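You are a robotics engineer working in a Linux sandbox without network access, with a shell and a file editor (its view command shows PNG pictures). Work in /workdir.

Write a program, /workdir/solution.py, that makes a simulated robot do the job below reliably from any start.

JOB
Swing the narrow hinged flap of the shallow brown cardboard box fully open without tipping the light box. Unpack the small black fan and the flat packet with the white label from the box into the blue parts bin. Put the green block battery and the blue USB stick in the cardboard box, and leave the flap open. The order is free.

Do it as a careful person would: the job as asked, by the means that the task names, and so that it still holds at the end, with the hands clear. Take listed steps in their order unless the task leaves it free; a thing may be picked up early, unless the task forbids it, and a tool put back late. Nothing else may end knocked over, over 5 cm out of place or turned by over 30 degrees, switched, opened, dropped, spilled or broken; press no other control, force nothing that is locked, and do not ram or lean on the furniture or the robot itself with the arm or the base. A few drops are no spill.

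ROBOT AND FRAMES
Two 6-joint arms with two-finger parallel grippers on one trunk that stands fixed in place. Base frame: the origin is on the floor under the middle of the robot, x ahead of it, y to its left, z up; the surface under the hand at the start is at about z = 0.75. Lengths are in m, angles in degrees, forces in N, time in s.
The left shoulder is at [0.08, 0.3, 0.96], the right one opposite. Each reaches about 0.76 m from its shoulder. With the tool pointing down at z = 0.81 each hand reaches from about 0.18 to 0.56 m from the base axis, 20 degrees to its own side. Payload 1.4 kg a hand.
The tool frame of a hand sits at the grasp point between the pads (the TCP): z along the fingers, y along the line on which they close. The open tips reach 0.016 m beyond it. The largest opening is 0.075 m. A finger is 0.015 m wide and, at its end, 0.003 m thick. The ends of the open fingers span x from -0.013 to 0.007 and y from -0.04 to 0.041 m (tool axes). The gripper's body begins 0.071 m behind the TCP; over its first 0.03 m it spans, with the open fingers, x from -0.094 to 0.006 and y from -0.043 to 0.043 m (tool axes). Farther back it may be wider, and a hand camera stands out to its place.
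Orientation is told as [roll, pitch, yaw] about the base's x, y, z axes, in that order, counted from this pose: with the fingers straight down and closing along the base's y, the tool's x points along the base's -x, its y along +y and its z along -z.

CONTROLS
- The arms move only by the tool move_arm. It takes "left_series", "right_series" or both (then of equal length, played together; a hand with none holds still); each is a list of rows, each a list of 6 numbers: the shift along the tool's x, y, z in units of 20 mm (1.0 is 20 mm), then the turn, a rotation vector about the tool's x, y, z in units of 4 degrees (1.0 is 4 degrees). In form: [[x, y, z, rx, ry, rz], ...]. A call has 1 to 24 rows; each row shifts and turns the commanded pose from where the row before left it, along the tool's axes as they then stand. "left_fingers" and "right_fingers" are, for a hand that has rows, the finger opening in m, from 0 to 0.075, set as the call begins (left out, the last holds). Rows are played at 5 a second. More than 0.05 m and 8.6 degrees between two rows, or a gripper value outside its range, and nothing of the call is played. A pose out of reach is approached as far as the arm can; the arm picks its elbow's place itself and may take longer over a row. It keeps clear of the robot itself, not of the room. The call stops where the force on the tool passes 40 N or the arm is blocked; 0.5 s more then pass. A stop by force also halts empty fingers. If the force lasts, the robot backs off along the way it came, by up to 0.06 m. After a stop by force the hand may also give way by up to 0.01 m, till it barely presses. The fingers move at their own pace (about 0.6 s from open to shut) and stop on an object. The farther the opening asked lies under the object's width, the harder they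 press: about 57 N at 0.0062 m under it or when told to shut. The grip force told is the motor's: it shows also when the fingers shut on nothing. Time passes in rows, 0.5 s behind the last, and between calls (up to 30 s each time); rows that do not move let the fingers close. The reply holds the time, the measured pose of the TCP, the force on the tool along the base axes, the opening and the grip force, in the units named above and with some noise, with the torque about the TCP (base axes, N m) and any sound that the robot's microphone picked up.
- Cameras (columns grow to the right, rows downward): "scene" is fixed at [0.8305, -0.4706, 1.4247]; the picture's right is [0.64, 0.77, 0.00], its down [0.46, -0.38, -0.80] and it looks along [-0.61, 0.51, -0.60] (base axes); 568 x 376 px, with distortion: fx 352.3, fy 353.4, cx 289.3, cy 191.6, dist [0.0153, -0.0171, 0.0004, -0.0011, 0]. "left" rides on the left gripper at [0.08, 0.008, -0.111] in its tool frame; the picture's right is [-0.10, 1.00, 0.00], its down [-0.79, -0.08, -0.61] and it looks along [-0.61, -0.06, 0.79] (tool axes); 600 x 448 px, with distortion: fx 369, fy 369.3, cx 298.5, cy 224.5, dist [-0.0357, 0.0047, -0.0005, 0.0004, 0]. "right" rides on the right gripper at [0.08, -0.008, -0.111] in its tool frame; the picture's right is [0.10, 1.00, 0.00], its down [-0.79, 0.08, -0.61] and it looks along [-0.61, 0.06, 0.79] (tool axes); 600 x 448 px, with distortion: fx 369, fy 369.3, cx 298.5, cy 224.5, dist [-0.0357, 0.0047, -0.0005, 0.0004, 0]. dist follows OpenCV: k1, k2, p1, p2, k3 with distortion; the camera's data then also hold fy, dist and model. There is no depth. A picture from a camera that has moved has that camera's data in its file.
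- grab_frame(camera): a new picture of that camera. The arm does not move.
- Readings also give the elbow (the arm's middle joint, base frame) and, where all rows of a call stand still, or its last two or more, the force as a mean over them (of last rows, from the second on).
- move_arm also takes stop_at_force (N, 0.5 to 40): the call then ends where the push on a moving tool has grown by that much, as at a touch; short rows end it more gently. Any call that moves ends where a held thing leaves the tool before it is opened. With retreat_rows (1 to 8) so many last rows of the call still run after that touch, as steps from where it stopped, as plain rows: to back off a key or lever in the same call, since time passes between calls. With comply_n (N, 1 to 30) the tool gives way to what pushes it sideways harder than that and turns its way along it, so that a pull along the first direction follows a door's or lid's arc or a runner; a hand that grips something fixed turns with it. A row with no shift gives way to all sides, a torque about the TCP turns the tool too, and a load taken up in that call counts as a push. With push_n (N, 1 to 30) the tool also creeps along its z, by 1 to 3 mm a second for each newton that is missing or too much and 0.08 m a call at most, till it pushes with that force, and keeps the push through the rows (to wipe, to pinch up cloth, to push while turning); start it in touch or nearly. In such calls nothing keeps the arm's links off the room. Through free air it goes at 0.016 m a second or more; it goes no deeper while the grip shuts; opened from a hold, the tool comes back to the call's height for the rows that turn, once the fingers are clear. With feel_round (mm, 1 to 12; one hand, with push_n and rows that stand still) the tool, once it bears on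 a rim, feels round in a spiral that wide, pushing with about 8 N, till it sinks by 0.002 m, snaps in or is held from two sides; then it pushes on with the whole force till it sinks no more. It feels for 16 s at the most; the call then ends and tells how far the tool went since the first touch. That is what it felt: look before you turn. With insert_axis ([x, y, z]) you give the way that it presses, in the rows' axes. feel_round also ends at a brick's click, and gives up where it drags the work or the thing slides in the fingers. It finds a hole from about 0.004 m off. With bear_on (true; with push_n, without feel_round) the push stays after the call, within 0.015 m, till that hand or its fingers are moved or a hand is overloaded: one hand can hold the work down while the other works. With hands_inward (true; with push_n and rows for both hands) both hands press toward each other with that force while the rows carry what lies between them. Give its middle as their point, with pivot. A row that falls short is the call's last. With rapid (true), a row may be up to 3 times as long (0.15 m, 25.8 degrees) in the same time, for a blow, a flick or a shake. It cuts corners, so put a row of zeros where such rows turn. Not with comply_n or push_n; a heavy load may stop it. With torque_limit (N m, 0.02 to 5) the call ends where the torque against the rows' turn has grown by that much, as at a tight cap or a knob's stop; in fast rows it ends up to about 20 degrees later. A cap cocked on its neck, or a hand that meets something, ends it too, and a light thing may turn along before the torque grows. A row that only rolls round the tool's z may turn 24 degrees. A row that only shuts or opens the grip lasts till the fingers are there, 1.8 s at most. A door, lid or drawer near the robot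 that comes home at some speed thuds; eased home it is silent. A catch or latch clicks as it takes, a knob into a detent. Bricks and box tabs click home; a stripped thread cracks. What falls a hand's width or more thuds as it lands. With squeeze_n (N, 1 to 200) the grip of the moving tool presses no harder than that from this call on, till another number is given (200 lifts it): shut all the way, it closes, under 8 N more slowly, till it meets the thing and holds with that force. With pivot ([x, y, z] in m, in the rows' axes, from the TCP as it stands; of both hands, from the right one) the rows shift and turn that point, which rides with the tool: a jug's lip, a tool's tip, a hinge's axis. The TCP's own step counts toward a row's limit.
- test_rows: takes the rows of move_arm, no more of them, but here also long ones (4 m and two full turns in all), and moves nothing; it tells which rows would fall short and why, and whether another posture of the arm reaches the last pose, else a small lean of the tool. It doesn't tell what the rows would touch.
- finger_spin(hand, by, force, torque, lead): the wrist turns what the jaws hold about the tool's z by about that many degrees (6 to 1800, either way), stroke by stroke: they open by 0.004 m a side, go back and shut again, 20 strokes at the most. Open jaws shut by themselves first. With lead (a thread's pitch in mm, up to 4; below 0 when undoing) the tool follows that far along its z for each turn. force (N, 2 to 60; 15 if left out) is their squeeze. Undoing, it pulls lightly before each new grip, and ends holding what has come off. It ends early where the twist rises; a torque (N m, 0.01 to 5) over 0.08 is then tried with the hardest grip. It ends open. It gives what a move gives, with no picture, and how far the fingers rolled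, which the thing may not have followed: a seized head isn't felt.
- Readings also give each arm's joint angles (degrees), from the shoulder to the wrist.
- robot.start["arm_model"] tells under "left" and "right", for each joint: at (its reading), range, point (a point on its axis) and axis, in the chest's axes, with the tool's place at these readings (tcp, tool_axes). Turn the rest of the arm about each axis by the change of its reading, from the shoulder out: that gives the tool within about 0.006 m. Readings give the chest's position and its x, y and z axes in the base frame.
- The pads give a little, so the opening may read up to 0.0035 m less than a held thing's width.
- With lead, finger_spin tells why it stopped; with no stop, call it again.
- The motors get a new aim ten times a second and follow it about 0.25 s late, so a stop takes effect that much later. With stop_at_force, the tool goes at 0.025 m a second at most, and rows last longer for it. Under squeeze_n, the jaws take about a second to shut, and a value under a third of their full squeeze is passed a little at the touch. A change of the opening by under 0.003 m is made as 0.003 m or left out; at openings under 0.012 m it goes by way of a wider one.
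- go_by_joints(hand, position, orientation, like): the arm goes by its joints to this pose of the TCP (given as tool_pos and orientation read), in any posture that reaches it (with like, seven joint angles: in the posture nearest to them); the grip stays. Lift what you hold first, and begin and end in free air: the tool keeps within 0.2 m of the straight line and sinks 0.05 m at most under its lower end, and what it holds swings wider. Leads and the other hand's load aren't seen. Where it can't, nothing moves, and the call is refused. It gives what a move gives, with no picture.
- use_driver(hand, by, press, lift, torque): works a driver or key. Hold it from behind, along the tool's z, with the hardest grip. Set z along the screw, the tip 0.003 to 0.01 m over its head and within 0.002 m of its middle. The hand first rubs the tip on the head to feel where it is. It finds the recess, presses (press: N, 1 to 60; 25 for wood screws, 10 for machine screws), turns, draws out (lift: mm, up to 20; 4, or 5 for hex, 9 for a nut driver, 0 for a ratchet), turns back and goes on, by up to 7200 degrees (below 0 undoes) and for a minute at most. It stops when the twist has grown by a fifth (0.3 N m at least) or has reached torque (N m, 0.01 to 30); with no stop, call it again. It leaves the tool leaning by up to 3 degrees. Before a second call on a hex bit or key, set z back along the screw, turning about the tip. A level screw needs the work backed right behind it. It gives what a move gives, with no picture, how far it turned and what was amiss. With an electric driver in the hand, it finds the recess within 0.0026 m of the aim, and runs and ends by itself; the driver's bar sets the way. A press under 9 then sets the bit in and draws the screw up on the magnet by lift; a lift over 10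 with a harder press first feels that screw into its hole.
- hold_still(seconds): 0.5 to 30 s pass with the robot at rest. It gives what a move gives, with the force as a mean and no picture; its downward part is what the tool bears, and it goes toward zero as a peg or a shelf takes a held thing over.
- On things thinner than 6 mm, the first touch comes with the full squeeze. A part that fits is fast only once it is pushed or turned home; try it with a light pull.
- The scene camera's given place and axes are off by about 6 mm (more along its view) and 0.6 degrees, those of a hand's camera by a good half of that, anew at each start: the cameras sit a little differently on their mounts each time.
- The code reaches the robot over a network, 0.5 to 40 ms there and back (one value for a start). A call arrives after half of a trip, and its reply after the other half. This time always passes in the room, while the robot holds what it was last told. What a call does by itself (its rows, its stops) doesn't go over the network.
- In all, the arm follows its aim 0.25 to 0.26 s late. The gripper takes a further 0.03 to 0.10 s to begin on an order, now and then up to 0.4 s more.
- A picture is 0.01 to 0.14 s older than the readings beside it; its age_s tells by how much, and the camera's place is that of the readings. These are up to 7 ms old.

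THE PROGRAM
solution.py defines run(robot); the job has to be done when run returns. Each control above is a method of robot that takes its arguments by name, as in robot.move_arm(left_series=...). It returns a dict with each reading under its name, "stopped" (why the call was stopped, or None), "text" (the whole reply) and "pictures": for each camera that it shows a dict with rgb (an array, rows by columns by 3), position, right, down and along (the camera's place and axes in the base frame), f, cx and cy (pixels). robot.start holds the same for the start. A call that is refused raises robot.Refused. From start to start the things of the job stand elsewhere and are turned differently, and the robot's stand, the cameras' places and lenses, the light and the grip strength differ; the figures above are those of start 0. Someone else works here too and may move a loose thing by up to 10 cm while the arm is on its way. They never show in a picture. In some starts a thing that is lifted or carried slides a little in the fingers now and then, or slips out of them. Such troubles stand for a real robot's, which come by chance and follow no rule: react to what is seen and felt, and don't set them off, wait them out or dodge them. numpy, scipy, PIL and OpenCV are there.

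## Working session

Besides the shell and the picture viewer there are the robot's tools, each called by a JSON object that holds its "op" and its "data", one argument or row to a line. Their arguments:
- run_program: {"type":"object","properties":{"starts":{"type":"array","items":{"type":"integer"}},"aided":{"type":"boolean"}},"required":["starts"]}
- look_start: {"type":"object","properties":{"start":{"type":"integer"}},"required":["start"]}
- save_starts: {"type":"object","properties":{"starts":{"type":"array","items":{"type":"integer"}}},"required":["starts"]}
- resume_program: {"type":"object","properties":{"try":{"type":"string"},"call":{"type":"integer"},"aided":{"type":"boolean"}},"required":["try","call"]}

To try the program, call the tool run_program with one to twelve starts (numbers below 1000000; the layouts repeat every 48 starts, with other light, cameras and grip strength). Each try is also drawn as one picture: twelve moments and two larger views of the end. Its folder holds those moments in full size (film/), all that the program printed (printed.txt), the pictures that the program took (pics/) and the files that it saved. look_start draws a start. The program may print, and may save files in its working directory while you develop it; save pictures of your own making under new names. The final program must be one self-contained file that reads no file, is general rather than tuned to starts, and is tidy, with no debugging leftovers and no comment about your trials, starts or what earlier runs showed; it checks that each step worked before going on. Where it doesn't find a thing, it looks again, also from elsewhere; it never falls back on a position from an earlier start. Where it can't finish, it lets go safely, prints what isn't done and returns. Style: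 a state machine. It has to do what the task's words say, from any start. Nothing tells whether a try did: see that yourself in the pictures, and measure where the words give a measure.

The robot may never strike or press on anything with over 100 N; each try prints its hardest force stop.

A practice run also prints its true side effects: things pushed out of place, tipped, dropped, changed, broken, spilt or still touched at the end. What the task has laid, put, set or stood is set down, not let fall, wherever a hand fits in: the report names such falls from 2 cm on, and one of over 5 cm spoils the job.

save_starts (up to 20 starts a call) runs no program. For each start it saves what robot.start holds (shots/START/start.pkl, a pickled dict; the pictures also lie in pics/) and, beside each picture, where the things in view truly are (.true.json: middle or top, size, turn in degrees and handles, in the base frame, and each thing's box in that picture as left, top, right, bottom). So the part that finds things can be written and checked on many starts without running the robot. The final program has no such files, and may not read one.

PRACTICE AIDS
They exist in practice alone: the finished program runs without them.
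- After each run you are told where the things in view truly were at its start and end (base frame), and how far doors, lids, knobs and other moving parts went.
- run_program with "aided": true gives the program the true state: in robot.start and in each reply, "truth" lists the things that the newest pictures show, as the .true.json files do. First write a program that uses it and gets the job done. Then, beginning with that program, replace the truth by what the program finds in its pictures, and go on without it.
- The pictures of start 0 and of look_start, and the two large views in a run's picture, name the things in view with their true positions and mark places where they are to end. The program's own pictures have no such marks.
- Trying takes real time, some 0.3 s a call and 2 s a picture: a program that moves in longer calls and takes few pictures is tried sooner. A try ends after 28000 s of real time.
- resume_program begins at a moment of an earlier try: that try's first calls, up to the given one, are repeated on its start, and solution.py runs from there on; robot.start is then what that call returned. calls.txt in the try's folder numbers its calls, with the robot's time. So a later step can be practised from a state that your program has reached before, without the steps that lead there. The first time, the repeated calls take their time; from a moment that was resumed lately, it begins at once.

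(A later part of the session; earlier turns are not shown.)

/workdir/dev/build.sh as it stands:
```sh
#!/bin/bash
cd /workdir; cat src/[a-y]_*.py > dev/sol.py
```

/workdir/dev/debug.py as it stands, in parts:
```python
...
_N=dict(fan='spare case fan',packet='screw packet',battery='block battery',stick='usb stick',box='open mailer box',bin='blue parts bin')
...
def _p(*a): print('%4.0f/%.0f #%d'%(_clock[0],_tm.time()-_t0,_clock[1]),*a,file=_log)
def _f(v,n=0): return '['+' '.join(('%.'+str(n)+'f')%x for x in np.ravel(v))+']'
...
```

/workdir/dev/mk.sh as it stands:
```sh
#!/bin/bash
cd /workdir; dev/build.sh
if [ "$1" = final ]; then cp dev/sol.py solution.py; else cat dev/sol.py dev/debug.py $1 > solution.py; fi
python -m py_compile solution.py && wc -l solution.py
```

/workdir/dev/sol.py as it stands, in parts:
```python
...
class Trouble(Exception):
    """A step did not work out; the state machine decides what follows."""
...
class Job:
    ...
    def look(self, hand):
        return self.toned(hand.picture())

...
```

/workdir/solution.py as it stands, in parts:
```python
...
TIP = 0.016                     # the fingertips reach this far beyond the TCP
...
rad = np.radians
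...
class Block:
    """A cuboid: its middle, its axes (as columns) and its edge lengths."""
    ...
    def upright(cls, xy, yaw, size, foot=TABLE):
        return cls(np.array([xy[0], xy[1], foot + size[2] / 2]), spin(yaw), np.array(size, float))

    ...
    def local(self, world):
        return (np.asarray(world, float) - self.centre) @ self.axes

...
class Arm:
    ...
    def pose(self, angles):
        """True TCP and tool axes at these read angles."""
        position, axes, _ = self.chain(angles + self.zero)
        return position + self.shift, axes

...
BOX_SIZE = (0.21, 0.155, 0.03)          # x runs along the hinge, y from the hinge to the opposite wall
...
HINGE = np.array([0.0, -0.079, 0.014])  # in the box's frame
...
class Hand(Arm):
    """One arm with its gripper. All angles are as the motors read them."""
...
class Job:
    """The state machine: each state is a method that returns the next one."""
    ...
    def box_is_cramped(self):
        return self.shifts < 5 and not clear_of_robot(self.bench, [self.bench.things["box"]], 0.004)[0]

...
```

{"op": "run_program", "data": {
  "starts": [200,201,202,203,204,205,206,207],
  "aided": false
}}

```text
start 200: the program ran to its end; ended at 413 s after 163 calls; force stops 0; side effects: none; picture: runs/029_start200/film.png
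truly, at the start (base frame, m): mailer flap middle [0.48, -0.233, 0.784], turned to 190.0 degrees (shut 190.0, open 0.0); spare case fan middle [0.456, -0.217, 0.766], turned -88.0 degrees; blue parts bin middle [0.326, 0.178, 0.812], turned 165.0 degrees; screw packet middle [0.465, -0.155, 0.76], turned 0.0 degrees; block battery middle [0.305, -0.04, 0.774], turned -116.0 degrees; open mailer box top [0.465, -0.175, 0.754], turned -90.0 degrees; usb stick middle [0.462, -0.033, 0.754], turned 153.0 degrees; open desktop computer middle [0.407, -0.448, 0.919], turned -161.0 degrees; usb plug middle [0.494, -0.333, 0.754], turned -155.0 degrees; open mailer box middle [0.465, -0.175, 0.765], turned -88.0 degrees; cross screwdriver middle [0.535, 0.245, 0.765], turned -86.0 degrees; hard drive middle [0.27, -0.458, 1.009], turned -161.0 degrees; usb lead middle [0.58, -0.188, 0.768]; hard drive middle [0.592, 0.405, 0.76], turned -89.0 degrees; grey network lead middle [0.618, -0.246, 0.755]; keyboard and mouse receiver middle [0.581, -0.411, 1.039], turned -161.0 degrees
truly, at the end (base frame, m): mailer flap middle [0.481, -0.273, 0.771], turned to 2.4 degrees (shut 190.0, open 0.0); spare case fan middle [0.308, 0.117, 0.766], turned -106.0 degrees; blue parts bin middle [0.326, 0.178, 0.812], turned 165.0 degrees; screw packet middle [0.303, 0.211, 0.76], turned -103.0 degrees; block battery middle [0.417, -0.18, 0.778], turned -179.0 degrees; open mailer box top [0.464, -0.175, 0.754], turned -90.0 degrees; usb stick middle [0.506, -0.182, 0.758], turned -88.0 degrees; hard drive middle [0.27, -0.458, 1.009], turned -161.0 degrees; open desktop computer middle [0.407, -0.448, 0.919], turned -161.0 degrees; open mailer box middle [0.464, -0.175, 0.765],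 turned -88.0 degrees; usb plug middle [0.465, -0.362, 0.757], turned -179.0 degrees; keyboard and mouse receiver middle [0.581, -0.411, 1.039], turned -161.0 degrees; usb lead middle [0.575, -0.236, 0.762]; grey network lead middle [0.618, -0.246, 0.755]; cross screwdriver middle [0.535, 0.245, 0.765], turned -86.0 degrees; hard drive middle [0.592, 0.405, 0.76], turned -89.0 degrees
truly, parts that move: mailer flap turns from 190 (shut) to 0 (open) degrees: 190 at the start, 2.2 to 190 on the way, 2.4 at the end; dock erase button slides from 0 (shut) to 2 (open) mm: -0 at the start, -0 to -0 on the way, -0 at the end; dock clone button slides from 0 (shut) to 2 (open) mm: -0 at the start, -0 to -0 on the way, -0 at the end; dock test button slides from 0 (shut) to 2 (open) mm: -0 at the start, -0 to -0 on the way, -0 at the end
done

start 201: the program ran to its end; ended at 493 s after 203 calls; force stops 0; side effects: none; picture: runs/029_start201/film.png
truly, at the start (base frame, m): mailer flap middle [0.58, -0.183, 0.784], turned to 190.0 degrees (shut 190.0, open 0.0); spare case fan middle [0.556, -0.167, 0.766], turned -88.0 degrees; blue parts bin middle [0.454, 0.307, 0.812], turned -29.0 degrees; screw packet middle [0.565, -0.105, 0.76], turned 0.0 degrees; block battery middle [0.457, 0.122, 0.774], turned 103.0 degrees; open mailer box top [0.565, -0.125, 0.754], turned -90.0 degrees; usb stick middle [0.516, 0.075, 0.754], turned -129.0 degrees; disc tray middle [0.354, -0.411, 0.844], slid to 0.0 (shut 0.0, open 0.09); open desktop computer middle [0.507, -0.398, 0.919], turned -161.0 degrees; hard drive middle [0.37, -0.408, 1.009], turned -161.0 degrees; memory module middle [0.468, -0.432, 1.001], turned -161.0 degrees; usb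 plug middle [0.594, -0.283, 0.754], turned -155.0 degrees; open mailer box middle [0.565, -0.125, 0.765], turned -88.0 degrees; usb lead middle [0.68, -0.138, 0.768]; cross screwdriver middle [0.635, 0.295, 0.765], turned -86.0 degrees; grey network lead middle [0.718, -0.196, 0.755]
truly, at the end (base frame, m): mailer flap middle [0.582, -0.224, 0.77], turned to 0.8 degrees (shut 190.0, open 0.0); spare case fan middle [0.428, 0.257, 0.766], turned 64.0 degrees; blue parts bin middle [0.454, 0.307, 0.812], turned -28.0 degrees; screw packet middle [0.473, 0.35, 0.76], turned 63.0 degrees; block battery middle [0.592, -0.145, 0.778], turned 150.0 degrees; open mailer box top [0.564, -0.126, 0.754], turned -89.0 degrees; usb stick middle [0.529, -0.151, 0.758], turned -119.0 degrees; hard drive middle [0.37, -0.408, 1.009], turned -161.0 degrees; disc tray middle [0.354, -0.411, 0.844], slid to 0.0 (shut 0.0, open 0.09); disc eject button middle [0.304, -0.429, 0.855], slid to -0.0 (shut 0.0, open 0.002); memory module middle [0.468, -0.432, 1.001], turned -161.0 degrees; open desktop computer middle [0.507, -0.398, 0.919], turned -161.0 degrees; usb plug middle [0.564, -0.309, 0.757], turned 178.0 degrees; open mailer box middle [0.564, -0.126, 0.765], turned -87.0 degrees; cross screwdriver middle [0.635, 0.295, 0.765], turned -86.0 degrees; usb lead middle [0.675, -0.186, 0.762]
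truly, parts that move: mailer flap turns from 190 (shut) to 0 (open) degrees: 190 at the start, -0 to 190 on the way, 0.8 at the end; disc tray slides from 0 (shut) to 90 (open) mm: 0 at the start, 0 to 0 on the way, 0 at the end; dock erase button slides from 0 (shut) to 2 (open) mm: -0 at the start, -0 to -0 on the way, -0 at the end; dock test button slides from 0 (shut) to 2 (open) mm: -0 at the start, -0 to -0 on the way, -0 at the end; dock clone button slides from 0 (shut) to 2 (open) mm: -0 at the start, -0 to -0 on the way, -0 at the end; disc eject button slides from 0 (shut) to 2 (open) mm: -0 at the start, -0 to -0 on the way, -0 at the end
done

start 202: the program ran to its end; ended at 447 s after 183 calls; force stops 0; side effects: none; picture: runs/029_start202/film.png
truly, at the start (base frame, m): mailer flap middle [0.21, -0.469, 0.784], turned to 190.0 degrees (shut 190.0, open 0.0); spare case fan middle [0.204, -0.441, 0.766], turned -133.0 degrees; blue parts bin middle [0.477, -0.069, 0.812], turned -27.0 degrees; screw packet middle [0.255, -0.403, 0.76], turned -45.0 degrees; block battery middle [0.334, -0.319, 0.774], turned 65.0 degrees; open mailer box top [0.24, -0.417, 0.754], turned -135.0 degrees; usb stick middle [0.313, -0.226, 0.754], turned -121.0 degrees; cable tie middle [0.283, -0.684, 0.752], turned -67.0 degrees; monitor power cord middle [0.283, -0.805, 0.764]; grey network lead middle [0.322, -0.686, 0.755]; grey network lead middle [0.3, -0.634, 0.757]; grey network lead middle [0.306, -0.6, 0.756]; grey network lead middle [0.298, -0.576, 0.755]; usb plug middle [0.15, -0.549, 0.754], turned 160.0 degrees; computer power cord middle [0.407, -0.687, 0.772]; video lead middle [0.028, -0.782, 0.794]
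truly, at the end (base frame, m): mailer flap middle [0.197, -0.485, 0.771], turned to 2.6 degrees (shut 190.0, open 0.0); spare case fan middle [0.449, -0.126, 0.766], turned -117.0 degrees; blue parts bin middle [0.477, -0.069, 0.812], turned -27.0 degrees; screw packet middle [0.474, -0.015, 0.76], turned -117.0 degrees; block battery middle [0.286, -0.443, 0.778], turned -56.0 degrees; open mailer box top [0.271, -0.418, 0.754], turned -147.0 degrees; usb stick middle [0.236, -0.405, 0.758], turned -116.0 degrees; open mailer box middle [0.271, -0.418, 0.765], turned -145.0 degrees; usb lead middle [0.276, -0.541, 0.761]; grey network lead middle [0.298, -0.576, 0.755]; grey network lead middle [0.306, -0.6, 0.756]; far usb plug middle [0.439, -0.47, 0.754], turned 34.0 degrees; usb plug middle [0.11, -0.545, 0.757], turned 143.0 degrees; grey network lead middle [0.3, -0.634, 0.757]; open desktop computer middle [0.006, -0.569, 0.919], turned 154.0 degrees; memory module middle [0.439, -0.325, 0.752], turned -43.0 degrees
truly, parts that move: mailer flap turns from 190 (shut) to 0 (open) degrees: 190 at the start, -0 to 190 on the way, 2.6 at the end; dock erase button slides from 0 (shut) to 2 (open) mm: -0 at the start, -0 to -0 on the way, -0 at the end; dock test button slides from 0 (shut) to 2 (open) mm: -0 at the start, -0 to -0 on the way, -0 at the end; dock clone button slides from 0 (shut) to 2 (open) mm: -0 at the start, -0 to -0 on the way, -0 at the end
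done

start 203: the program ran to its end; ended at 543 s after 218 calls; force stops 0; side effects: none; picture: runs/029_start203/film.png
truly, at the start (base frame, m): mailer flap middle [0.63, -0.133, 0.784], turned to 190.0 degrees (shut 190.0, open 0.0); spare case fan middle [0.606, -0.117, 0.766], turned -88.0 degrees; blue parts bin middle [0.502, 0.279, 0.812], turned -108.0 degrees; screw packet middle [0.615, -0.055, 0.76], turned 0.0 degrees; block battery middle [0.559, 0.06, 0.774], turned 62.0 degrees; open mailer box top [0.615, -0.075, 0.754], turned -90.0 degrees; usb stick middle [0.467, 0.079, 0.754], turned -128.0 degrees; disc tray middle [0.404, -0.361, 0.844], slid to 0.0 (shut 0.0, open 0.09); hard drive middle [0.42, -0.358, 1.009], turned -161.0 degrees; open desktop computer middle [0.557, -0.348, 0.919], turned -161.0 degrees; ctrl key middle [0.469, -0.471, 0.767], slid to -0.0 (shut 0.0, open 0.003); usb plug middle [0.644, -0.233, 0.754], turned -155.0 degrees; open mailer box middle [0.615, -0.075, 0.765], turned -88.0 degrees; cross screwdriver middle [0.685, 0.345, 0.765], turned -86.0 degrees; memory module middle [0.69, 0.131, 0.752], turned 2.0 degrees; keyboard and mouse receiver middle [0.731, -0.311, 1.039], turned -161.0 degrees
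truly, at the end (base frame, m): mailer flap middle [0.636, -0.177, 0.771], turned to 2.0 degrees (shut 190.0, open 0.0); spare case fan middle [0.552, 0.298, 0.766], turned 74.0 degrees; blue parts bin middle [0.5, 0.279, 0.812], turned -108.0 degrees; screw packet middle [0.462, 0.26, 0.76], turned 73.0 degrees; block battery middle [0.555, -0.067, 0.778], turned 5.0 degrees; open mailer box top [0.616, -0.079, 0.754], turned -88.0 degrees; usb stick middle [0.602, -0.097, 0.758], turned -176.0 degrees; hard drive middle [0.42, -0.358, 1.009], turned -161.0 degrees; disc eject button middle [0.354, -0.379, 0.855], slid to -0.0 (shut 0.0, open 0.002); disc tray middle [0.404, -0.361, 0.844], slid to 0.0 (shut 0.0, open 0.09); open desktop computer middle [0.557, -0.348, 0.919], turned -161.0 degrees; ctrl key middle [0.469, -0.471, 0.767], slid to -0.0 (shut 0.0, open 0.003); usb plug middle [0.615, -0.26, 0.757], turned 178.0 degrees; open mailer box middle [0.616, -0.079, 0.765], turned -86.0 degrees; keyboard and mouse receiver middle [0.731, -0.311, 1.039], turned -161.0 degrees; cross screwdriver middle [0.685, 0.345, 0.765], turned -86.0 degrees
truly, parts that move: mailer flap turns from 190 (shut) to 0 (open) degrees: 190 at the start, -0 to 190 on the way, 2 at the end; disc tray slides from 0 (shut) to 90 (open) mm: 0 at the start, 0 to 0 on the way, 0 at the end; ctrl key slides from 0 (shut) to 3 (open) mm: -0 at the start, -0 to -0 on the way, -0 at the end; dock erase button slides from 0 (shut) to 2 (open) mm: -0 at the start, -0 to -0 on the way, -0 at the end; dock test button slides from 0 (shut) to 2 (open) mm: -0 at the start, -0 to -0 on the way, -0 at the end; dock clone button slides from 0 (shut) to 2 (open) mm: -0 at the start, -0 to -0 on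 the way, -0 at the end; top desk pedestal drawer slides from 0 (shut) to 455 (open) mm: 0 at the start, 0 to 0 on the way, 0 at the end; disc eject button slides from 0 (shut) to 2 (open) mm: -0 at the start, -0 to -0 on the way, -0 at the end
done

start 204: the program ran to its end; ended at 546 s after 211 calls; force stops 0; side effects: none; picture: runs/029_start204/film.png
truly, at the start (base frame, m): mailer flap middle [0.53, -0.233, 0.784], turned to 190.0 degrees (shut 190.0, open 0.0); spare case fan middle [0.506, -0.217, 0.766], turned -88.0 degrees; blue parts bin middle [0.453, 0.223, 0.812], turned 173.0 degrees; screw packet middle [0.515, -0.155, 0.76], turned 0.0 degrees; block battery middle [0.424, 0.02, 0.774], turned -115.0 degrees; open mailer box top [0.515, -0.175, 0.754], turned -90.0 degrees; usb stick middle [0.515, -0.02, 0.754], turned 78.0 degrees; open desktop computer middle [0.457, -0.448, 0.919], turned -161.0 degrees; usb plug middle [0.544, -0.333, 0.754], turned -155.0 degrees; open mailer box middle [0.515, -0.175, 0.765], turned -88.0 degrees; hard drive middle [0.32, -0.458, 1.009], turned -161.0 degrees; usb lead middle [0.63, -0.188, 0.768]; keyboard and mouse receiver middle [0.631, -0.411, 1.039], turned -161.0 degrees; grey network lead middle [0.668, -0.246, 0.755]; cross screwdriver middle [0.585, 0.245, 0.765], turned -86.0 degrees; grey network lead middle [0.691, -0.258, 0.756]
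truly, at the end (base frame, m): mailer flap middle [0.531, -0.273, 0.77], turned to 0.3 degrees (shut 190.0, open 0.0); spare case fan middle [0.459, 0.282, 0.766], turned -6.0 degrees; blue parts bin middle [0.453, 0.223, 0.812], turned 173.0 degrees; screw packet middle [0.45, 0.192, 0.76], turned 83.0 degrees; block battery middle [0.513, -0.178, 0.778], turned 31.0 degrees; open mailer box top [0.514, -0.175, 0.754], turned -90.0 degrees; usb stick middle [0.454, -0.188, 0.758], turned 92.0 degrees; hard drive middle [0.32, -0.458, 1.009], turned -161.0 degrees; memory module middle [0.418, -0.482, 1.001], turned -161.0 degrees; open desktop computer middle [0.457, -0.448, 0.919], turned -161.0 degrees; open mailer box middle [0.514, -0.175, 0.765], turned -88.0 degrees; usb plug middle [0.515, -0.362, 0.757], turned -179.0 degrees; keyboard and mouse receiver middle [0.631, -0.411, 1.039], turned -161.0 degrees; usb lead middle [0.625, -0.237, 0.762]; cross screwdriver middle [0.585, 0.245, 0.765], turned -86.0 degrees; grey network lead middle [0.668, -0.246, 0.755]
truly, parts that move: mailer flap turns from 190 (shut) to 0 (open) degrees: 190 at the start, -0 to 190 on the way, 0.3 at the end; dock erase button slides from 0 (shut) to 2 (open) mm: -0 at the start, -0 to -0 on the way, -0 at the end; dock test button slides from 0 (shut) to 2 (open) mm: -0 at the start, -0 to -0 on the way, -0 at the end; dock clone button slides from 0 (shut) to 2 (open) mm: -0 at the start, -0 to -0 on the way, -0 at the end
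done

start 205: the program ran to its end; ended at 436 s after 182 calls; force stops 0; side effects: none; picture: runs/029_start205/film.png
truly, at the start (base frame, m): mailer flap middle [0.21, -0.469, 0.784], turned to 190.0 degrees (shut 190.0, open 0.0); spare case fan middle [0.204, -0.441, 0.766], turned -133.0 degrees; blue parts bin middle [0.478, -0.003, 0.812], turned -130.0 degrees; screw packet middle [0.255, -0.403, 0.76], turned -45.0 degrees; block battery middle [0.264, -0.247, 0.774], turned 77.0 degrees; open mailer box top [0.24, -0.417, 0.754], turned -135.0 degrees; usb stick middle [0.327, -0.243, 0.754], turned 49.0 degrees; cable tie middle [0.283, -0.684, 0.752], turned -67.0 degrees; monitor power cord middle [0.283, -0.805, 0.764]; grey network lead middle [0.322, -0.686, 0.755]; grey network lead middle [0.3, -0.634, 0.757]; keyboard and mouse receiver middle [0.156, -0.666, 1.039], turned 154.0 degrees; grey network lead middle [0.306, -0.6, 0.756]; grey network lead middle [0.298, -0.576, 0.755]; video lead middle [0.028, -0.782, 0.794]; computer power cord middle [0.407, -0.687, 0.772]
truly, at the end (base frame, m): mailer flap middle [0.192, -0.494, 0.771], turned to 1.9 degrees (shut 190.0, open 0.0); spare case fan middle [0.431, 0.038, 0.766], turned 137.0 degrees; blue parts bin middle [0.478, -0.003, 0.812], turned -130.0 degrees; screw packet middle [0.506, -0.032, 0.76], turned 47.0 degrees; block battery middle [0.267, -0.43, 0.778], turned 12.0 degrees; open mailer box top [0.257, -0.418, 0.754], turned -140.0 degrees; usb stick middle [0.231, -0.382, 0.758], turned 43.0 degrees; open mailer box middle [0.257, -0.418, 0.765], turned -138.0 degrees; usb lead middle [0.279, -0.543, 0.761]; grey network lead middle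 [0.298, -0.576, 0.755]; keyboard and mouse receiver middle [0.156, -0.666, 1.039], turned 154.0 degrees; grey network lead middle [0.306, -0.6, 0.756]; usb plug middle [0.113, -0.551, 0.757], turned 140.0 degrees; far usb plug middle [0.444, -0.471, 0.754], turned 33.0 degrees; grey network lead middle [0.3, -0.634, 0.757]; open desktop computer middle [0.006, -0.569, 0.919], turned 154.0 degrees
truly, parts that move: mailer flap turns from 190 (shut) to 0 (open) degrees: 190 at the start, -0 to 190 on the way, 1.9 at the end; dock erase button slides from 0 (shut) to 2 (open) mm: -0 at the start, -0 to -0 on the way, -0 at the end
done

start 206: the program ran to its end; ended at 457 s after 181 calls; force stops 0; side effects: none; picture: runs/029_start206/film.png
truly, at the start (base frame, m): mailer flap middle [0.21, -0.469, 0.784], turned to 190.0 degrees (shut 190.0, open 0.0); spare case fan middle [0.204, -0.441, 0.766], turned -133.0 degrees; blue parts bin middle [0.39, -0.099, 0.812], turned 40.0 degrees; screw packet middle [0.255, -0.403, 0.76], turned -45.0 degrees; block battery middle [0.312, -0.24, 0.774], turned -167.0 degrees; open mailer box top [0.24, -0.417, 0.754], turned -135.0 degrees; usb stick middle [0.339, -0.304, 0.754], turned -142.0 degrees; cable tie middle [0.283, -0.684, 0.752], turned -67.0 degrees; grey network lead middle [0.322, -0.686, 0.755]; monitor power cord middle [0.283, -0.805, 0.764]; grey network lead middle [0.3, -0.634, 0.757]; grey network lead middle [0.306, -0.6, 0.756]; grey network lead middle [0.298, -0.576, 0.755]; computer power cord middle [0.407, -0.687, 0.772]; usb plug middle [0.15, -0.549, 0.754], turned 160.0 degrees; video lead middle [0.028, -0.782, 0.794]
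truly, at the end (base frame, m): mailer flap middle [0.198, -0.492, 0.773], turned to 7.8 degrees (shut 190.0, open 0.0); spare case fan middle [0.431, -0.147, 0.766], turned -48.0 degrees; blue parts bin middle [0.39, -0.099, 0.812], turned 40.0 degrees; screw packet middle [0.359, -0.07, 0.76], turned -138.0 degrees; block battery middle [0.303, -0.474, 0.778], turned -24.0 degrees; open mailer box top [0.271, -0.423, 0.754], turned -146.0 degrees; usb stick middle [0.257, -0.377, 0.758], turned 95.0 degrees; open mailer box middle [0.271, -0.423, 0.765], turned -144.0 degrees; usb lead middle [0.278, -0.546, 0.762]; grey network lead middle [0.298, -0.576, 0.755]; grey network lead middle [0.306, -0.6, 0.756]; far usb plug middle [0.44, -0.474, 0.754], turned 34.0 degrees; usb plug middle [0.113, -0.547, 0.757], turned 139.0 degrees; grey network lead middle [0.3, -0.634, 0.757]; memory module middle [0.439, -0.325, 0.752], turned -43.0 degrees; open desktop computer middle [0.006, -0.569, 0.919], turned 154.0 degrees
truly, parts that move: mailer flap turns from 190 (shut) to 0 (open) degrees: 190 at the start, 7.7 to 190 on the way, 7.8 at the end; dock erase button slides from 0 (shut) to 2 (open) mm: -0 at the start, -0 to -0 on the way, -0 at the end; dock test button slides from 0 (shut) to 2 (open) mm: -0 at the start, -0 to -0 on the way, -0 at the end; dock clone button slides from 0 (shut) to 2 (open) mm: -0 at the start, -0 to -0 on the way, -0 at the end
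done

start 207: the program ran to its end; ended at 475 s after 188 calls; force stops 0; side effects: none; picture: runs/029_start207/film.png
truly, at the start (base frame, m): mailer flap middle [0.53, -0.233, 0.784], turned to 190.0 degrees (shut 190.0, open 0.0); spare case fan middle [0.506, -0.217, 0.766], turned -88.0 degrees; blue parts bin middle [0.362, 0.205, 0.812], turned 178.0 degrees; screw packet middle [0.515, -0.155, 0.76], turned 0.0 degrees; block battery middle [0.443, -0.021, 0.774], turned 50.0 degrees; open mailer box top [0.515, -0.175, 0.754], turned -90.0 degrees; usb stick middle [0.392, 0.024, 0.754], turned 174.0 degrees; open desktop computer middle [0.457, -0.448, 0.919], turned -161.0 degrees; usb plug middle [0.544, -0.333, 0.754], turned -155.0 degrees; open mailer box middle [0.515, -0.175, 0.765], turned -88.0 degrees; cross screwdriver middle [0.585, 0.245, 0.765], turned -86.0 degrees; usb lead middle [0.63, -0.188, 0.768]; hard drive middle [0.642, 0.405, 0.76], turned -89.0 degrees; keyboard and mouse receiver middle [0.631, -0.411, 1.039], turned -161.0 degrees; grey network lead middle [0.668, -0.246, 0.755]; grey network lead middle [0.691, -0.258, 0.756]
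truly, at the end (base frame, m): mailer flap middle [0.535, -0.274, 0.771], turned to 2.0 degrees (shut 190.0, open 0.0); spare case fan middle [0.36, 0.143, 0.766], turned -94.0 degrees; blue parts bin middle [0.362, 0.205, 0.812], turned 178.0 degrees; screw packet middle [0.364, 0.238, 0.76], turned -91.0 degrees; block battery middle [0.548, -0.176, 0.778], turned 92.0 degrees; open mailer box top [0.519, -0.176, 0.754], turned -90.0 degrees; usb stick middle [0.469, -0.174, 0.758], turned 122.0 degrees; open desktop computer middle [0.457, -0.448, 0.919], turned -161.0 degrees; open mailer box middle [0.519, -0.176, 0.765], turned -88.0 degrees; usb plug middle [0.514, -0.361, 0.757], turned -179.0 degrees; keyboard and mouse receiver middle [0.631, -0.411, 1.039], turned -161.0 degrees; usb lead middle [0.627, -0.237, 0.762]; grey network lead middle [0.668, -0.246, 0.755]; cross screwdriver middle [0.585, 0.245, 0.765], turned -86.0 degrees; hard drive middle [0.642, 0.405, 0.76], turned -89.0 degrees; grey network lead middle [0.691, -0.258, 0.756]
truly, parts that move: mailer flap turns from 190 (shut) to 0 (open) degrees: 190 at the start, -0 to 190 on the way, 2 at the end; dock erase button slides from 0 (shut) to 2 (open) mm: -0 at the start, -0 to -0 on the way, -0 at the end; dock test button slides from 0 (shut) to 2 (open) mm: -0 at the start, -0 to -0 on the way, -0 at the end; dock clone button slides from 0 (shut) to 2 (open) mm: -0 at the start, -0 to -0 on the way, -0 at the end
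done
```

View /workdir/runs/029_start206/film.png

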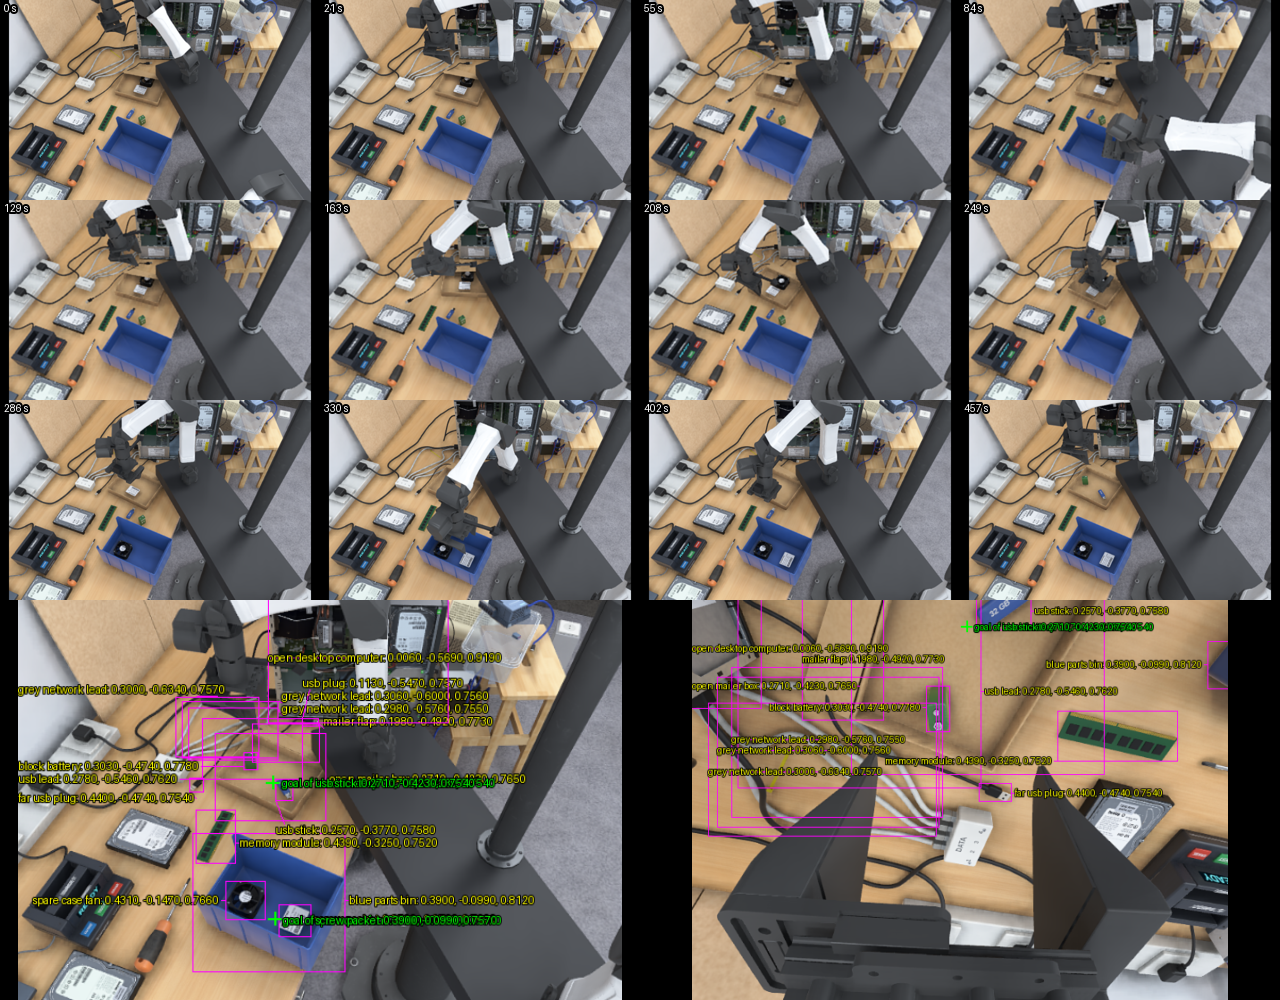

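```bash
cd /workdir && ls runs/029_start206 && ls runs/029_start206/pics | grep png | tr '\n' ' ' && sed -n 44,90p runs/029_start206/calls.txt | tr '\n' ';'
```

```text
calls.txt
film
film.png
pics
printed.txt
solution.py
```

```bash
cd /workdir && cp solution.py final_1905.py && cat dev/x_flap.py | head -40; cat > dev/x_flaplog.py <<'E'


_play3=Hand.play
def _play4(s,path,*a,**o):
    r=_play3(s,path,*a,**o);j=_J[0]
    if j.task=='flap' and s.name=='right' and 'box' in j.bench.things:
        b=j.bench.things['box'];p,R=s.pose(s.now);tip=p+TIP*R[:,2];g,G=s.pose(path[-1])
        if tip[2]<0.80:
            t=_truth.get(_N['box']);tb=Block.upright(t['centre'],rad(t['yaw']+90),BOX_SIZE) if t else b
            _p('      tip',_f((b.local(tip)-HINGE)*1000,1),'aim',_f((b.local(g+TIP*G[:,2])-HINGE)*1000,1),'true box',_f((tb.local(tip)-HINGE)*1000,1),'z',_f(b.axes.T@R[:,2],2),'x',_f(b.axes.T@R[:,0],2))
    return r
Hand.play=_play4
_cf=Job.check_flap
def _cf2(s):
    _cf(s)
    for t in s.robot.last.get('truth') or []:
        if t['name'] in('mailer flap','open mailer box'): _p('  TRUTH',{k:v for k,v in t.items() if k!='box'})
    if not s.box_is_cramped(): raise SystemExit('flap test over')
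    return s.shift_box
Job.check_flap=_cf2
E
dev/mk.sh dev/x_flaplog.py
```

```text
_move=Job.move
def _move2(s,hand,path,step=0.04,**o):
    if s.task=='flap' and len(path)==13:
        for k in range(0,13,2):
            _move(s,hand,path[k:k+2],step,**o);s.overview();t=_truth.get('mailer flap',{});b=_truth.get('open mailer box',{})
            p,R=hand.pose(hand.now);tip=s.bench.things['box'].local(p+TIP*R[:,2])-HINGE
            _p('FLAP',k,'tip',_f(tip*1000),'now',t.get('now'),b.get('centre'),b.get('tilt'))
    else: _move(s,hand,path,step,**o)
Job.move=_move2
2039 solution.py
```

{"op": "run_program", "data": {
  "starts": [206,202,205,62],
  "aided": true
}}

```text
start 206: the program crashed; ended at 230 s after 88 calls; force stops 0; side effects: none; picture: runs/030_start206/film.png
truly, at the start (base frame, m): mailer flap middle [0.21, -0.469, 0.784], turned to 190.0 degrees (shut 190.0, open 0.0); spare case fan middle [0.204, -0.441, 0.766], turned -133.0 degrees; blue parts bin middle [0.39, -0.099, 0.812], turned 40.0 degrees; screw packet middle [0.255, -0.403, 0.76], turned -45.0 degrees; block battery middle [0.312, -0.24, 0.774], turned -167.0 degrees; open mailer box top [0.24, -0.417, 0.754], turned -135.0 degrees; usb stick middle [0.339, -0.304, 0.754], turned -142.0 degrees; cable tie middle [0.283, -0.684, 0.752], turned -67.0 degrees; grey network lead middle [0.322, -0.686, 0.755]; monitor power cord middle [0.283, -0.805, 0.764]; grey network lead middle [0.3, -0.634, 0.757]; grey network lead middle [0.306, -0.6, 0.756]; grey network lead middle [0.298, -0.576, 0.755]; computer power cord middle [0.407, -0.687, 0.772]; usb plug middle [0.15, -0.549, 0.754], turned 160.0 degrees; video lead middle [0.028, -0.782, 0.794]
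truly, at the end (base frame, m): mailer flap middle [0.198, -0.492, 0.771], turned to 4.3 degrees (shut 190.0, open 0.0); spare case fan middle [0.234, -0.44, 0.766], turned -144.0 degrees; blue parts bin middle [0.39, -0.099, 0.812], turned 40.0 degrees; screw packet middle [0.29, -0.412, 0.76], turned -56.0 degrees; block battery middle [0.312, -0.24, 0.774], turned -167.0 degrees; open mailer box top [0.271, -0.423, 0.754], turned -146.0 degrees; usb stick middle [0.339, -0.304, 0.754], turned -142.0 degrees; open mailer box middle [0.271, -0.423, 0.765], turned -144.0 degrees; usb lead middle [0.277, -0.546, 0.762]; far usb plug middle [0.436, -0.473, 0.754], turned 35.0 degrees; grey network lead middle [0.298, -0.576, 0.755]; memory module middle [0.439, -0.325, 0.752], turned -43.0 degrees; grey network lead middle [0.306, -0.6, 0.756]; grey network lead middle [0.3, -0.634, 0.757]; usb plug middle [0.112, -0.539, 0.758], turned 136.0 degrees; open desktop computer middle [0.006, -0.569, 0.919], turned 154.0 degrees
truly, parts that move: mailer flap turns from 190 (shut) to 0 (open) degrees: 190 at the start, 4.1 to 190 on the way, 4.3 at the end; dock erase button slides from 0 (shut) to 2 (open) mm: -0 at the start, -0 to -0 on the way, -0 at the end; dock test button slides from 0 (shut) to 2 (open) mm: -0 at the start, -0 to -0 on the way, -0 at the end; dock clone button slides from 0 (shut) to 2 (open) mm: -0 at the start, -0 to -0 on the way, -0 at the end
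flap test over

start 202: the program crashed; ended at 226 s after 86 calls; force stops 0; side effects: none; picture: runs/030_start202/film.png
truly, at the start (base frame, m): mailer flap middle [0.21, -0.469, 0.784], turned to 190.0 degrees (shut 190.0, open 0.0); spare case fan middle [0.204, -0.441, 0.766], turned -133.0 degrees; blue parts bin middle [0.477, -0.069, 0.812], turned -27.0 degrees; screw packet middle [0.255, -0.403, 0.76], turned -45.0 degrees; block battery middle [0.334, -0.319, 0.774], turned 65.0 degrees; open mailer box top [0.24, -0.417, 0.754], turned -135.0 degrees; usb stick middle [0.313, -0.226, 0.754], turned -121.0 degrees; cable tie middle [0.283, -0.684, 0.752], turned -67.0 degrees; monitor power cord middle [0.283, -0.805, 0.764]; grey network lead middle [0.322, -0.686, 0.755]; grey network lead middle [0.3, -0.634, 0.757]; grey network lead middle [0.306, -0.6, 0.756]; grey network lead middle [0.298, -0.576, 0.755]; usb plug middle [0.15, -0.549, 0.754], turned 160.0 degrees; computer power cord middle [0.407, -0.687, 0.772]; video lead middle [0.028, -0.782, 0.794]
truly, at the end (base frame, m): mailer flap middle [0.198, -0.492, 0.771], turned to 1.7 degrees (shut 190.0, open 0.0); spare case fan middle [0.233, -0.44, 0.766], turned -145.0 degrees; blue parts bin middle [0.477, -0.069, 0.812], turned -27.0 degrees; screw packet middle [0.29, -0.413, 0.76], turned -57.0 degrees; block battery middle [0.334, -0.319, 0.774], turned 65.0 degrees; open mailer box top [0.271, -0.425, 0.754], turned -147.0 degrees; usb stick middle [0.313, -0.226, 0.754], turned -121.0 degrees; open mailer box middle [0.271, -0.425, 0.765], turned -145.0 degrees; usb lead middle [0.276, -0.547, 0.761]; grey network lead middle [0.298, -0.576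, 0.755]; far usb plug middle [0.437, -0.473, 0.754], turned 35.0 degrees; grey network lead middle [0.306, -0.6, 0.756]; memory module middle [0.439, -0.325, 0.752], turned -43.0 degrees; grey network lead middle [0.3, -0.634, 0.757]; usb plug middle [0.112, -0.546, 0.758], turned 139.0 degrees; grey network lead middle [0.322, -0.686, 0.755]
truly, parts that move: mailer flap turns from 190 (shut) to 0 (open) degrees: 190 at the start, -0 to 190 on the way, 1.7 at the end; dock erase button slides from 0 (shut) to 2 (open) mm: -0 at the start, -0 to -0 on the way, -0 at the end; dock test button slides from 0 (shut) to 2 (open) mm: -0 at the start, -0 to -0 on the way, -0 at the end; dock clone button slides from 0 (shut) to 2 (open) mm: -0 at the start, -0 to -0 on the way, -0 at the end
flap test over

start 205: the program crashed; ended at 216 s after 85 calls; force stops 0; side effects: none; picture: runs/030_start205/film.png
truly, at the start (base frame, m): mailer flap middle [0.21, -0.469, 0.784], turned to 190.0 degrees (shut 190.0, open 0.0); spare case fan middle [0.204, -0.441, 0.766], turned -133.0 degrees; blue parts bin middle [0.478, -0.003, 0.812], turned -130.0 degrees; screw packet middle [0.255, -0.403, 0.76], turned -45.0 degrees; block battery middle [0.264, -0.247, 0.774], turned 77.0 degrees; open mailer box top [0.24, -0.417, 0.754], turned -135.0 degrees; usb stick middle [0.327, -0.243, 0.754], turned 49.0 degrees; cable tie middle [0.283, -0.684, 0.752], turned -67.0 degrees; monitor power cord middle [0.283, -0.805, 0.764]; grey network lead middle [0.322, -0.686, 0.755]; grey network lead middle [0.3, -0.634, 0.757]; keyboard and mouse receiver middle [0.156, -0.666, 1.039], turned 154.0 degrees; grey network lead middle [0.306, -0.6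, 0.756]; grey network lead middle [0.298, -0.576, 0.755]; video lead middle [0.028, -0.782, 0.794]; computer power cord middle [0.407, -0.687, 0.772]
truly, at the end (base frame, m): mailer flap middle [0.19, -0.495, 0.771], turned to 2.3 degrees (shut 190.0, open 0.0); spare case fan middle [0.22, -0.439, 0.766], turned -139.0 degrees; blue parts bin middle [0.478, -0.003, 0.812], turned -130.0 degrees; screw packet middle [0.273, -0.406, 0.76], turned -51.0 degrees; block battery middle [0.264, -0.247, 0.774], turned 77.0 degrees; open mailer box top [0.256, -0.42, 0.754], turned -141.0 degrees; usb stick middle [0.327, -0.243, 0.754], turned 49.0 degrees; open mailer box middle [0.256, -0.42, 0.765], turned -139.0 degrees; usb lead middle [0.277, -0.544, 0.762]; grey network lead middle [0.298, -0.576, 0.755]; far usb plug middle [0.44, -0.471, 0.754], turned 34.0 degrees; grey network lead middle [0.306, -0.6, 0.756]; memory module middle [0.439, -0.325, 0.752], turned -43.0 degrees; usb plug middle [0.111, -0.547, 0.757], turned 138.0 degrees; grey network lead middle [0.3, -0.634, 0.757]; open desktop computer middle [0.006, -0.569, 0.919], turned 154.0 degrees
truly, parts that move: mailer flap turns from 190 (shut) to 0 (open) degrees: 190 at the start, -0 to 190 on the way, 2.3 at the end
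flap test over

start 62: the program crashed; ended at 227 s after 89 calls; force stops 0; side effects: none; picture: runs/030_start62/film.png
truly, at the start (base frame, m): mailer flap middle [0.21, -0.469, 0.784], turned to 190.0 degrees (shut 190.0, open 0.0); spare case fan middle [0.204, -0.441, 0.766], turned -133.0 degrees; blue parts bin middle [0.39, -0.099, 0.812], turned 40.0 degrees; screw packet middle [0.255, -0.403, 0.76], turned -45.0 degrees; block battery middle [0.312, -0.24, 0.774], turned -167.0 degrees; open mailer box top [0.24, -0.417, 0.754], turned -135.0 degrees; usb stick middle [0.339, -0.304, 0.754], turned -142.0 degrees; cable tie middle [0.283, -0.684, 0.752], turned -67.0 degrees; grey network lead middle [0.322, -0.686, 0.755]; monitor power cord middle [0.283, -0.805, 0.764]; grey network lead middle [0.3, -0.634, 0.757]; grey network lead middle [0.306, -0.6, 0.756]; grey network lead middle [0.298, -0.576, 0.755]; computer power cord middle [0.407, -0.687, 0.772]; usb plug middle [0.15, -0.549, 0.754], turned 160.0 degrees; video lead middle [0.028, -0.782, 0.794]
truly, at the end (base frame, m): mailer flap middle [0.203, -0.489, 0.771], turned to 2.1 degrees (shut 190.0, open 0.0); spare case fan middle [0.237, -0.436, 0.766], turned -144.0 degrees; blue parts bin middle [0.39, -0.099, 0.812], turned 40.0 degrees; screw packet middle [0.293, -0.408, 0.76], turned -56.0 degrees; block battery middle [0.312, -0.24, 0.774], turned -167.0 degrees; open mailer box top [0.275, -0.42, 0.754], turned -146.0 degrees; usb stick middle [0.339, -0.304, 0.754], turned -142.0 degrees; open mailer box middle [0.275, -0.42, 0.765], turned -144.0 degrees; usb lead middle [0.283, -0.543, 0.762]; far usb plug middle [0.445, -0.468, 0.754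], turned 34.0 degrees; memory module middle [0.439, -0.325, 0.752], turned -43.0 degrees; grey network lead middle [0.298, -0.576, 0.755]; grey network lead middle [0.306, -0.6, 0.756]; grey network lead middle [0.3, -0.634, 0.757]; usb plug middle [0.117, -0.551, 0.758], turned 143.0 degrees; hard drive middle [0.573, -0.375, 0.76], turned -135.0 degrees
truly, parts that move: mailer flap turns from 190 (shut) to 0 (open) degrees: 190 at the start, 2 to 190 on the way, 2.1 at the end; dock erase button slides from 0 (shut) to 2 (open) mm: -0 at the start, -0 to -0 on the way, -0 at the end; dock test button slides from 0 (shut) to 2 (open) mm: -0 at the start, -0 to -0 on the way, -0 at the end; dock clone button slides from 0 (shut) to 2 (open) mm: -0 at the start, -0 to -0 on the way, -0 at the end
flap test over
```

```bash
cd /workdir; for s in 206 202 205 62; do echo == $s; grep "cal right" runs/030_start$s/log.txt | cut -c1-140; awk '/OPEN_FLAP/{n++} n>=2' runs/030_start$s/log.txt | grep "tip\|TRUTH\|see box\|CHECK" | head -9 | cut -c1-220; done
```

```text
== 206
 112/182 #44   cal right [0.1 0.7 -0.1 2.1 -2.1 -2.7] [0.4 1.5 0.3] mount [2.8 2.2 -2.2]
 162/230 #59   see box [20] 0.37 [199 -443 765] yaw -30 [210 155 30] err [-15 -3 0] moved [-2 0]
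 170/241 #63   see box [21, 22] 0.37 [200 -444 765] yaw -30 [210 155 30] err [-14 -4 0] moved [1 -1]
 173/244 #64       tip [38.0 57.2 4.3] aim [40.0 57.5 5.0] true box [25.6 46.5 4.3] z [-0.01 -0.62 -0.79] x [-1.00 0.01 0.00]
 176/245 #65       tip [40.0 53.4 -12.3] aim [40.0 53.5 -13.0] true box [27.5 42.7 -12.3] z [-0.00 -0.61 -0.79] x [-1.00 0.00 -0.00]
 178/247 #66       tip [40.9 35.4 -12.3] aim [40.0 34.5 -13.0] true box [28.1 24.7 -12.3] z [0.00 -0.61 -0.79] x [-1.00 -0.00 0.00]
 183/255 #67       tip [39.6 -32.1 -10.0] aim [40.0 -31.8 -11.5] true box [26.5 -42.3 -10.0] z [0.00 -0.26 -0.96] x [-1.00 0.00 -0.00]
 187/259 #69 CHECK_FLAP flap
 189/262 #71   see box [23] 0.36 [199 -443 765] yaw -30 [210 155 30] err [-14 -3 0] moved [0 0]
 193/268 #73   TRUTH {'name': 'mailer flap', 'centre': [0.178, -0.533, 0.771], 'moves': 'turns', 'axis': [-0.88, 0.48, 0.0], 'pivot': [0.175, -0.509, 0.779], 'now': 4.1, 'shut_open': [190.0, 0.0]}
== 202
 100/180 #41   cal right [0.3 -0.2 0.4 1.0 -1.3 0.2] [-0.3 2.1 1.7] mount [-1.2 1.6 1.0]
 158/235 #56   see box [20] 0.35 [200 -438 765] yaw -28 [210 155 30] err [-11 2 0] moved [-3 0]
 167/244 #60   see box [21, 22] 0.41 [203 -442 765] yaw -26 [210 155 30] err [-8 -2 0] moved [3 -4]
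 170/247 #61       tip [39.4 58.2 4.6] aim [40.0 57.5 5.0] true box [28.5 54.0 4.6] z [-0.01 -0.61 -0.79] x [-1.00 0.00 0.01]
 172/249 #62       tip [39.2 53.6 -13.1] aim [40.0 53.5 -13.0] true box [28.1 49.4 -13.1] z [-0.00 -0.62 -0.79] x [-1.00 0.00 0.00]
 174/250 #63       tip [40.4 34.9 -12.2] aim [40.0 34.5 -13.0] true box [28.8 30.7 -12.2] z [0.00 -0.62 -0.79] x [-1.00 0.00 -0.00]
 180/259 #64       tip [38.1 -32.9 -9.3] aim [40.0 -31.8 -11.5] true box [25.1 -35.7 -9.3] z [-0.01 -0.27 -0.96] x [-1.00 0.00 0.00]
 181/261 #65       tip [38.8 -32.9 -10.0] aim [40.0 -31.8 -11.5] true box [25.9 -35.7 -10.0] z [-0.01 -0.27 -0.96] x [-1.00 0.00 0.01]
 185/265 #67 CHECK_FLAP flap
 188/269 #69   see box [23] 0.41 [200 -437 765] yaw -27 [210 155 30] err [-11 4 0] moved [0 1]
== 205
  94/157 #41   cal right [1.0 0.4 -0.3 -0.7 1.1 1.8] [-1.7 -2.1 1.7] mount [-2.2 1.2 5.2]
 150/213 #56   see box [20] 0.35 [212 -437 765] yaw -25 [210 155 30] err [-1 4 0] moved [-3 -1]
 158/224 #60   see box [21, 22] 0.43 [216 -439 765] yaw -24 [210 155 30] err [3 2 0] moved [4 -2]
 161/226 #61       tip [38.5 57.5 3.7] aim [40.0 57.5 5.0] true box [35.7 60.6 3.7] z [-0.00 -0.61 -0.79] x [-1.00 0.00 0.00]
 164/228 #62       tip [39.7 52.5 -13.5] aim [40.0 53.5 -13.0] true box [36.9 55.6 -13.5] z [-0.00 -0.62 -0.79] x [-1.00 0.00 0.00]
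 166/230 #63       tip [41.0 34.7 -12.6] aim [40.0 34.5 -13.0] true box [38.0 37.9 -12.6] z [0.00 -0.62 -0.79] x [-1.00 -0.00 -0.00]
 171/238 #64       tip [39.0 -32.6 -10.5] aim [40.0 -31.8 -11.5] true box [35.5 -29.4 -10.5] z [-0.01 -0.27 -0.96] x [-1.00 0.00 0.01]
 175/242 #66 CHECK_FLAP flap
 177/246 #68   see box [23] 0.36 [213 -436 765] yaw -25 [210 155 30] err [0 5 0] moved [1 1]
 181/251 #70   TRUTH {'name': 'mailer flap', 'centre': [0.183, -0.535, 0.77], 'moves': 'turns', 'axis': [-0.9, 0.43, 0.0], 'pivot': [0.179, -0.512, 0.779], 'now': 0.0, 'shut_open': [190.0, 0.0]}
== 62
 104/178 #44   cal right [-0.2 0.5 0.0 2.0 -2.1 -2.2] [0.9 0.8 0.9] mount [-0.7 -2.2 2.2]
 159/231 #59   see box [20] 0.33 [200 -442 765] yaw -27 [210 155 30] err [-16 -4 0] moved [-3 -2]
 167/241 #63   see box [21, 22] 0.38 [203 -444 765] yaw -26 [210 155 30] err [-13 -6 0] moved [3 -2]
 171/243 #64       tip [40.2 58.4 4.1] aim [40.0 57.5 5.0] true box [26.9 46.7 4.1] z [-0.01 -0.61 -0.79] x [-1.00 -0.00 0.01]
 173/245 #65       tip [39.8 53.4 -12.9] aim [40.0 53.5 -13.0] true box [26.3 41.7 -12.9] z [-0.00 -0.62 -0.79] x [-1.00 -0.00 0.00]
 175/247 #66       tip [39.5 33.3 -12.4] aim [40.0 34.5 -13.0] true box [25.4 21.6 -12.4] z [-0.00 -0.62 -0.78] x [-1.00 0.00 0.00]
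 180/255 #67       tip [39.6 -34.0 -10.6] aim [40.0 -31.8 -11.5] true box [22.7 -44.7 -10.6] z [0.00 -0.27 -0.96] x [-1.00 0.00 -0.00]
 184/259 #69 CHECK_FLAP flap
 186/263 #71   see box [23] 0.35 [201 -441 765] yaw -26 [210 155 30] err [-15 -2 0] moved [1 1]
 190/269 #73   TRUTH {'name': 'mailer flap', 'centre': [0.187, -0.534, 0.771], 'moves': 'turns', 'axis': [-0.91, 0.43, 0.0], 'pivot': [0.183, -0.51, 0.779], 'now': 2.0, 'shut_open': [190.0, 0.0]}
```

```bash
cd /workdir && cat > dev/x_tilt.py <<'E'


_press=Job.press
def _press2(s,hand,angles):
    _press(s,hand,angles)
    if s.task=='flap':
        b=s.bench.things['box'];p,R=hand.pose(hand.now);tip=p+TIP*R[:,2];g,G=hand.pose(angles);T={}
        for look in(s.overview,lambda:s.look(hand)):
            look();T.update({t['name']:t for t in s.robot.last.get('truth') or [] if 'centre' in t})
        f=T.get('mailer flap',{});x=T.get('open mailer box',{})
        print('tip',_f((b.local(tip)-HINGE)*1000,1),'aim',_f((b.local(g+TIP*G[:,2])-HINGE)*1000,1),'flap',f.get('now'),f.get('pivot'),'box',{k:v for k,v in x.items() if k in('centre','tilt','up')},'packet',T.get('screw packet',{}).get('centre'))
        s.failures=dict.fromkeys(s.failures,99);raise Trouble('test over')
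Job.press=_press2
Job.leave=lambda s:None
E
dev/mk.sh dev/x_tilt.py
```

```text
2033 solution.py
```

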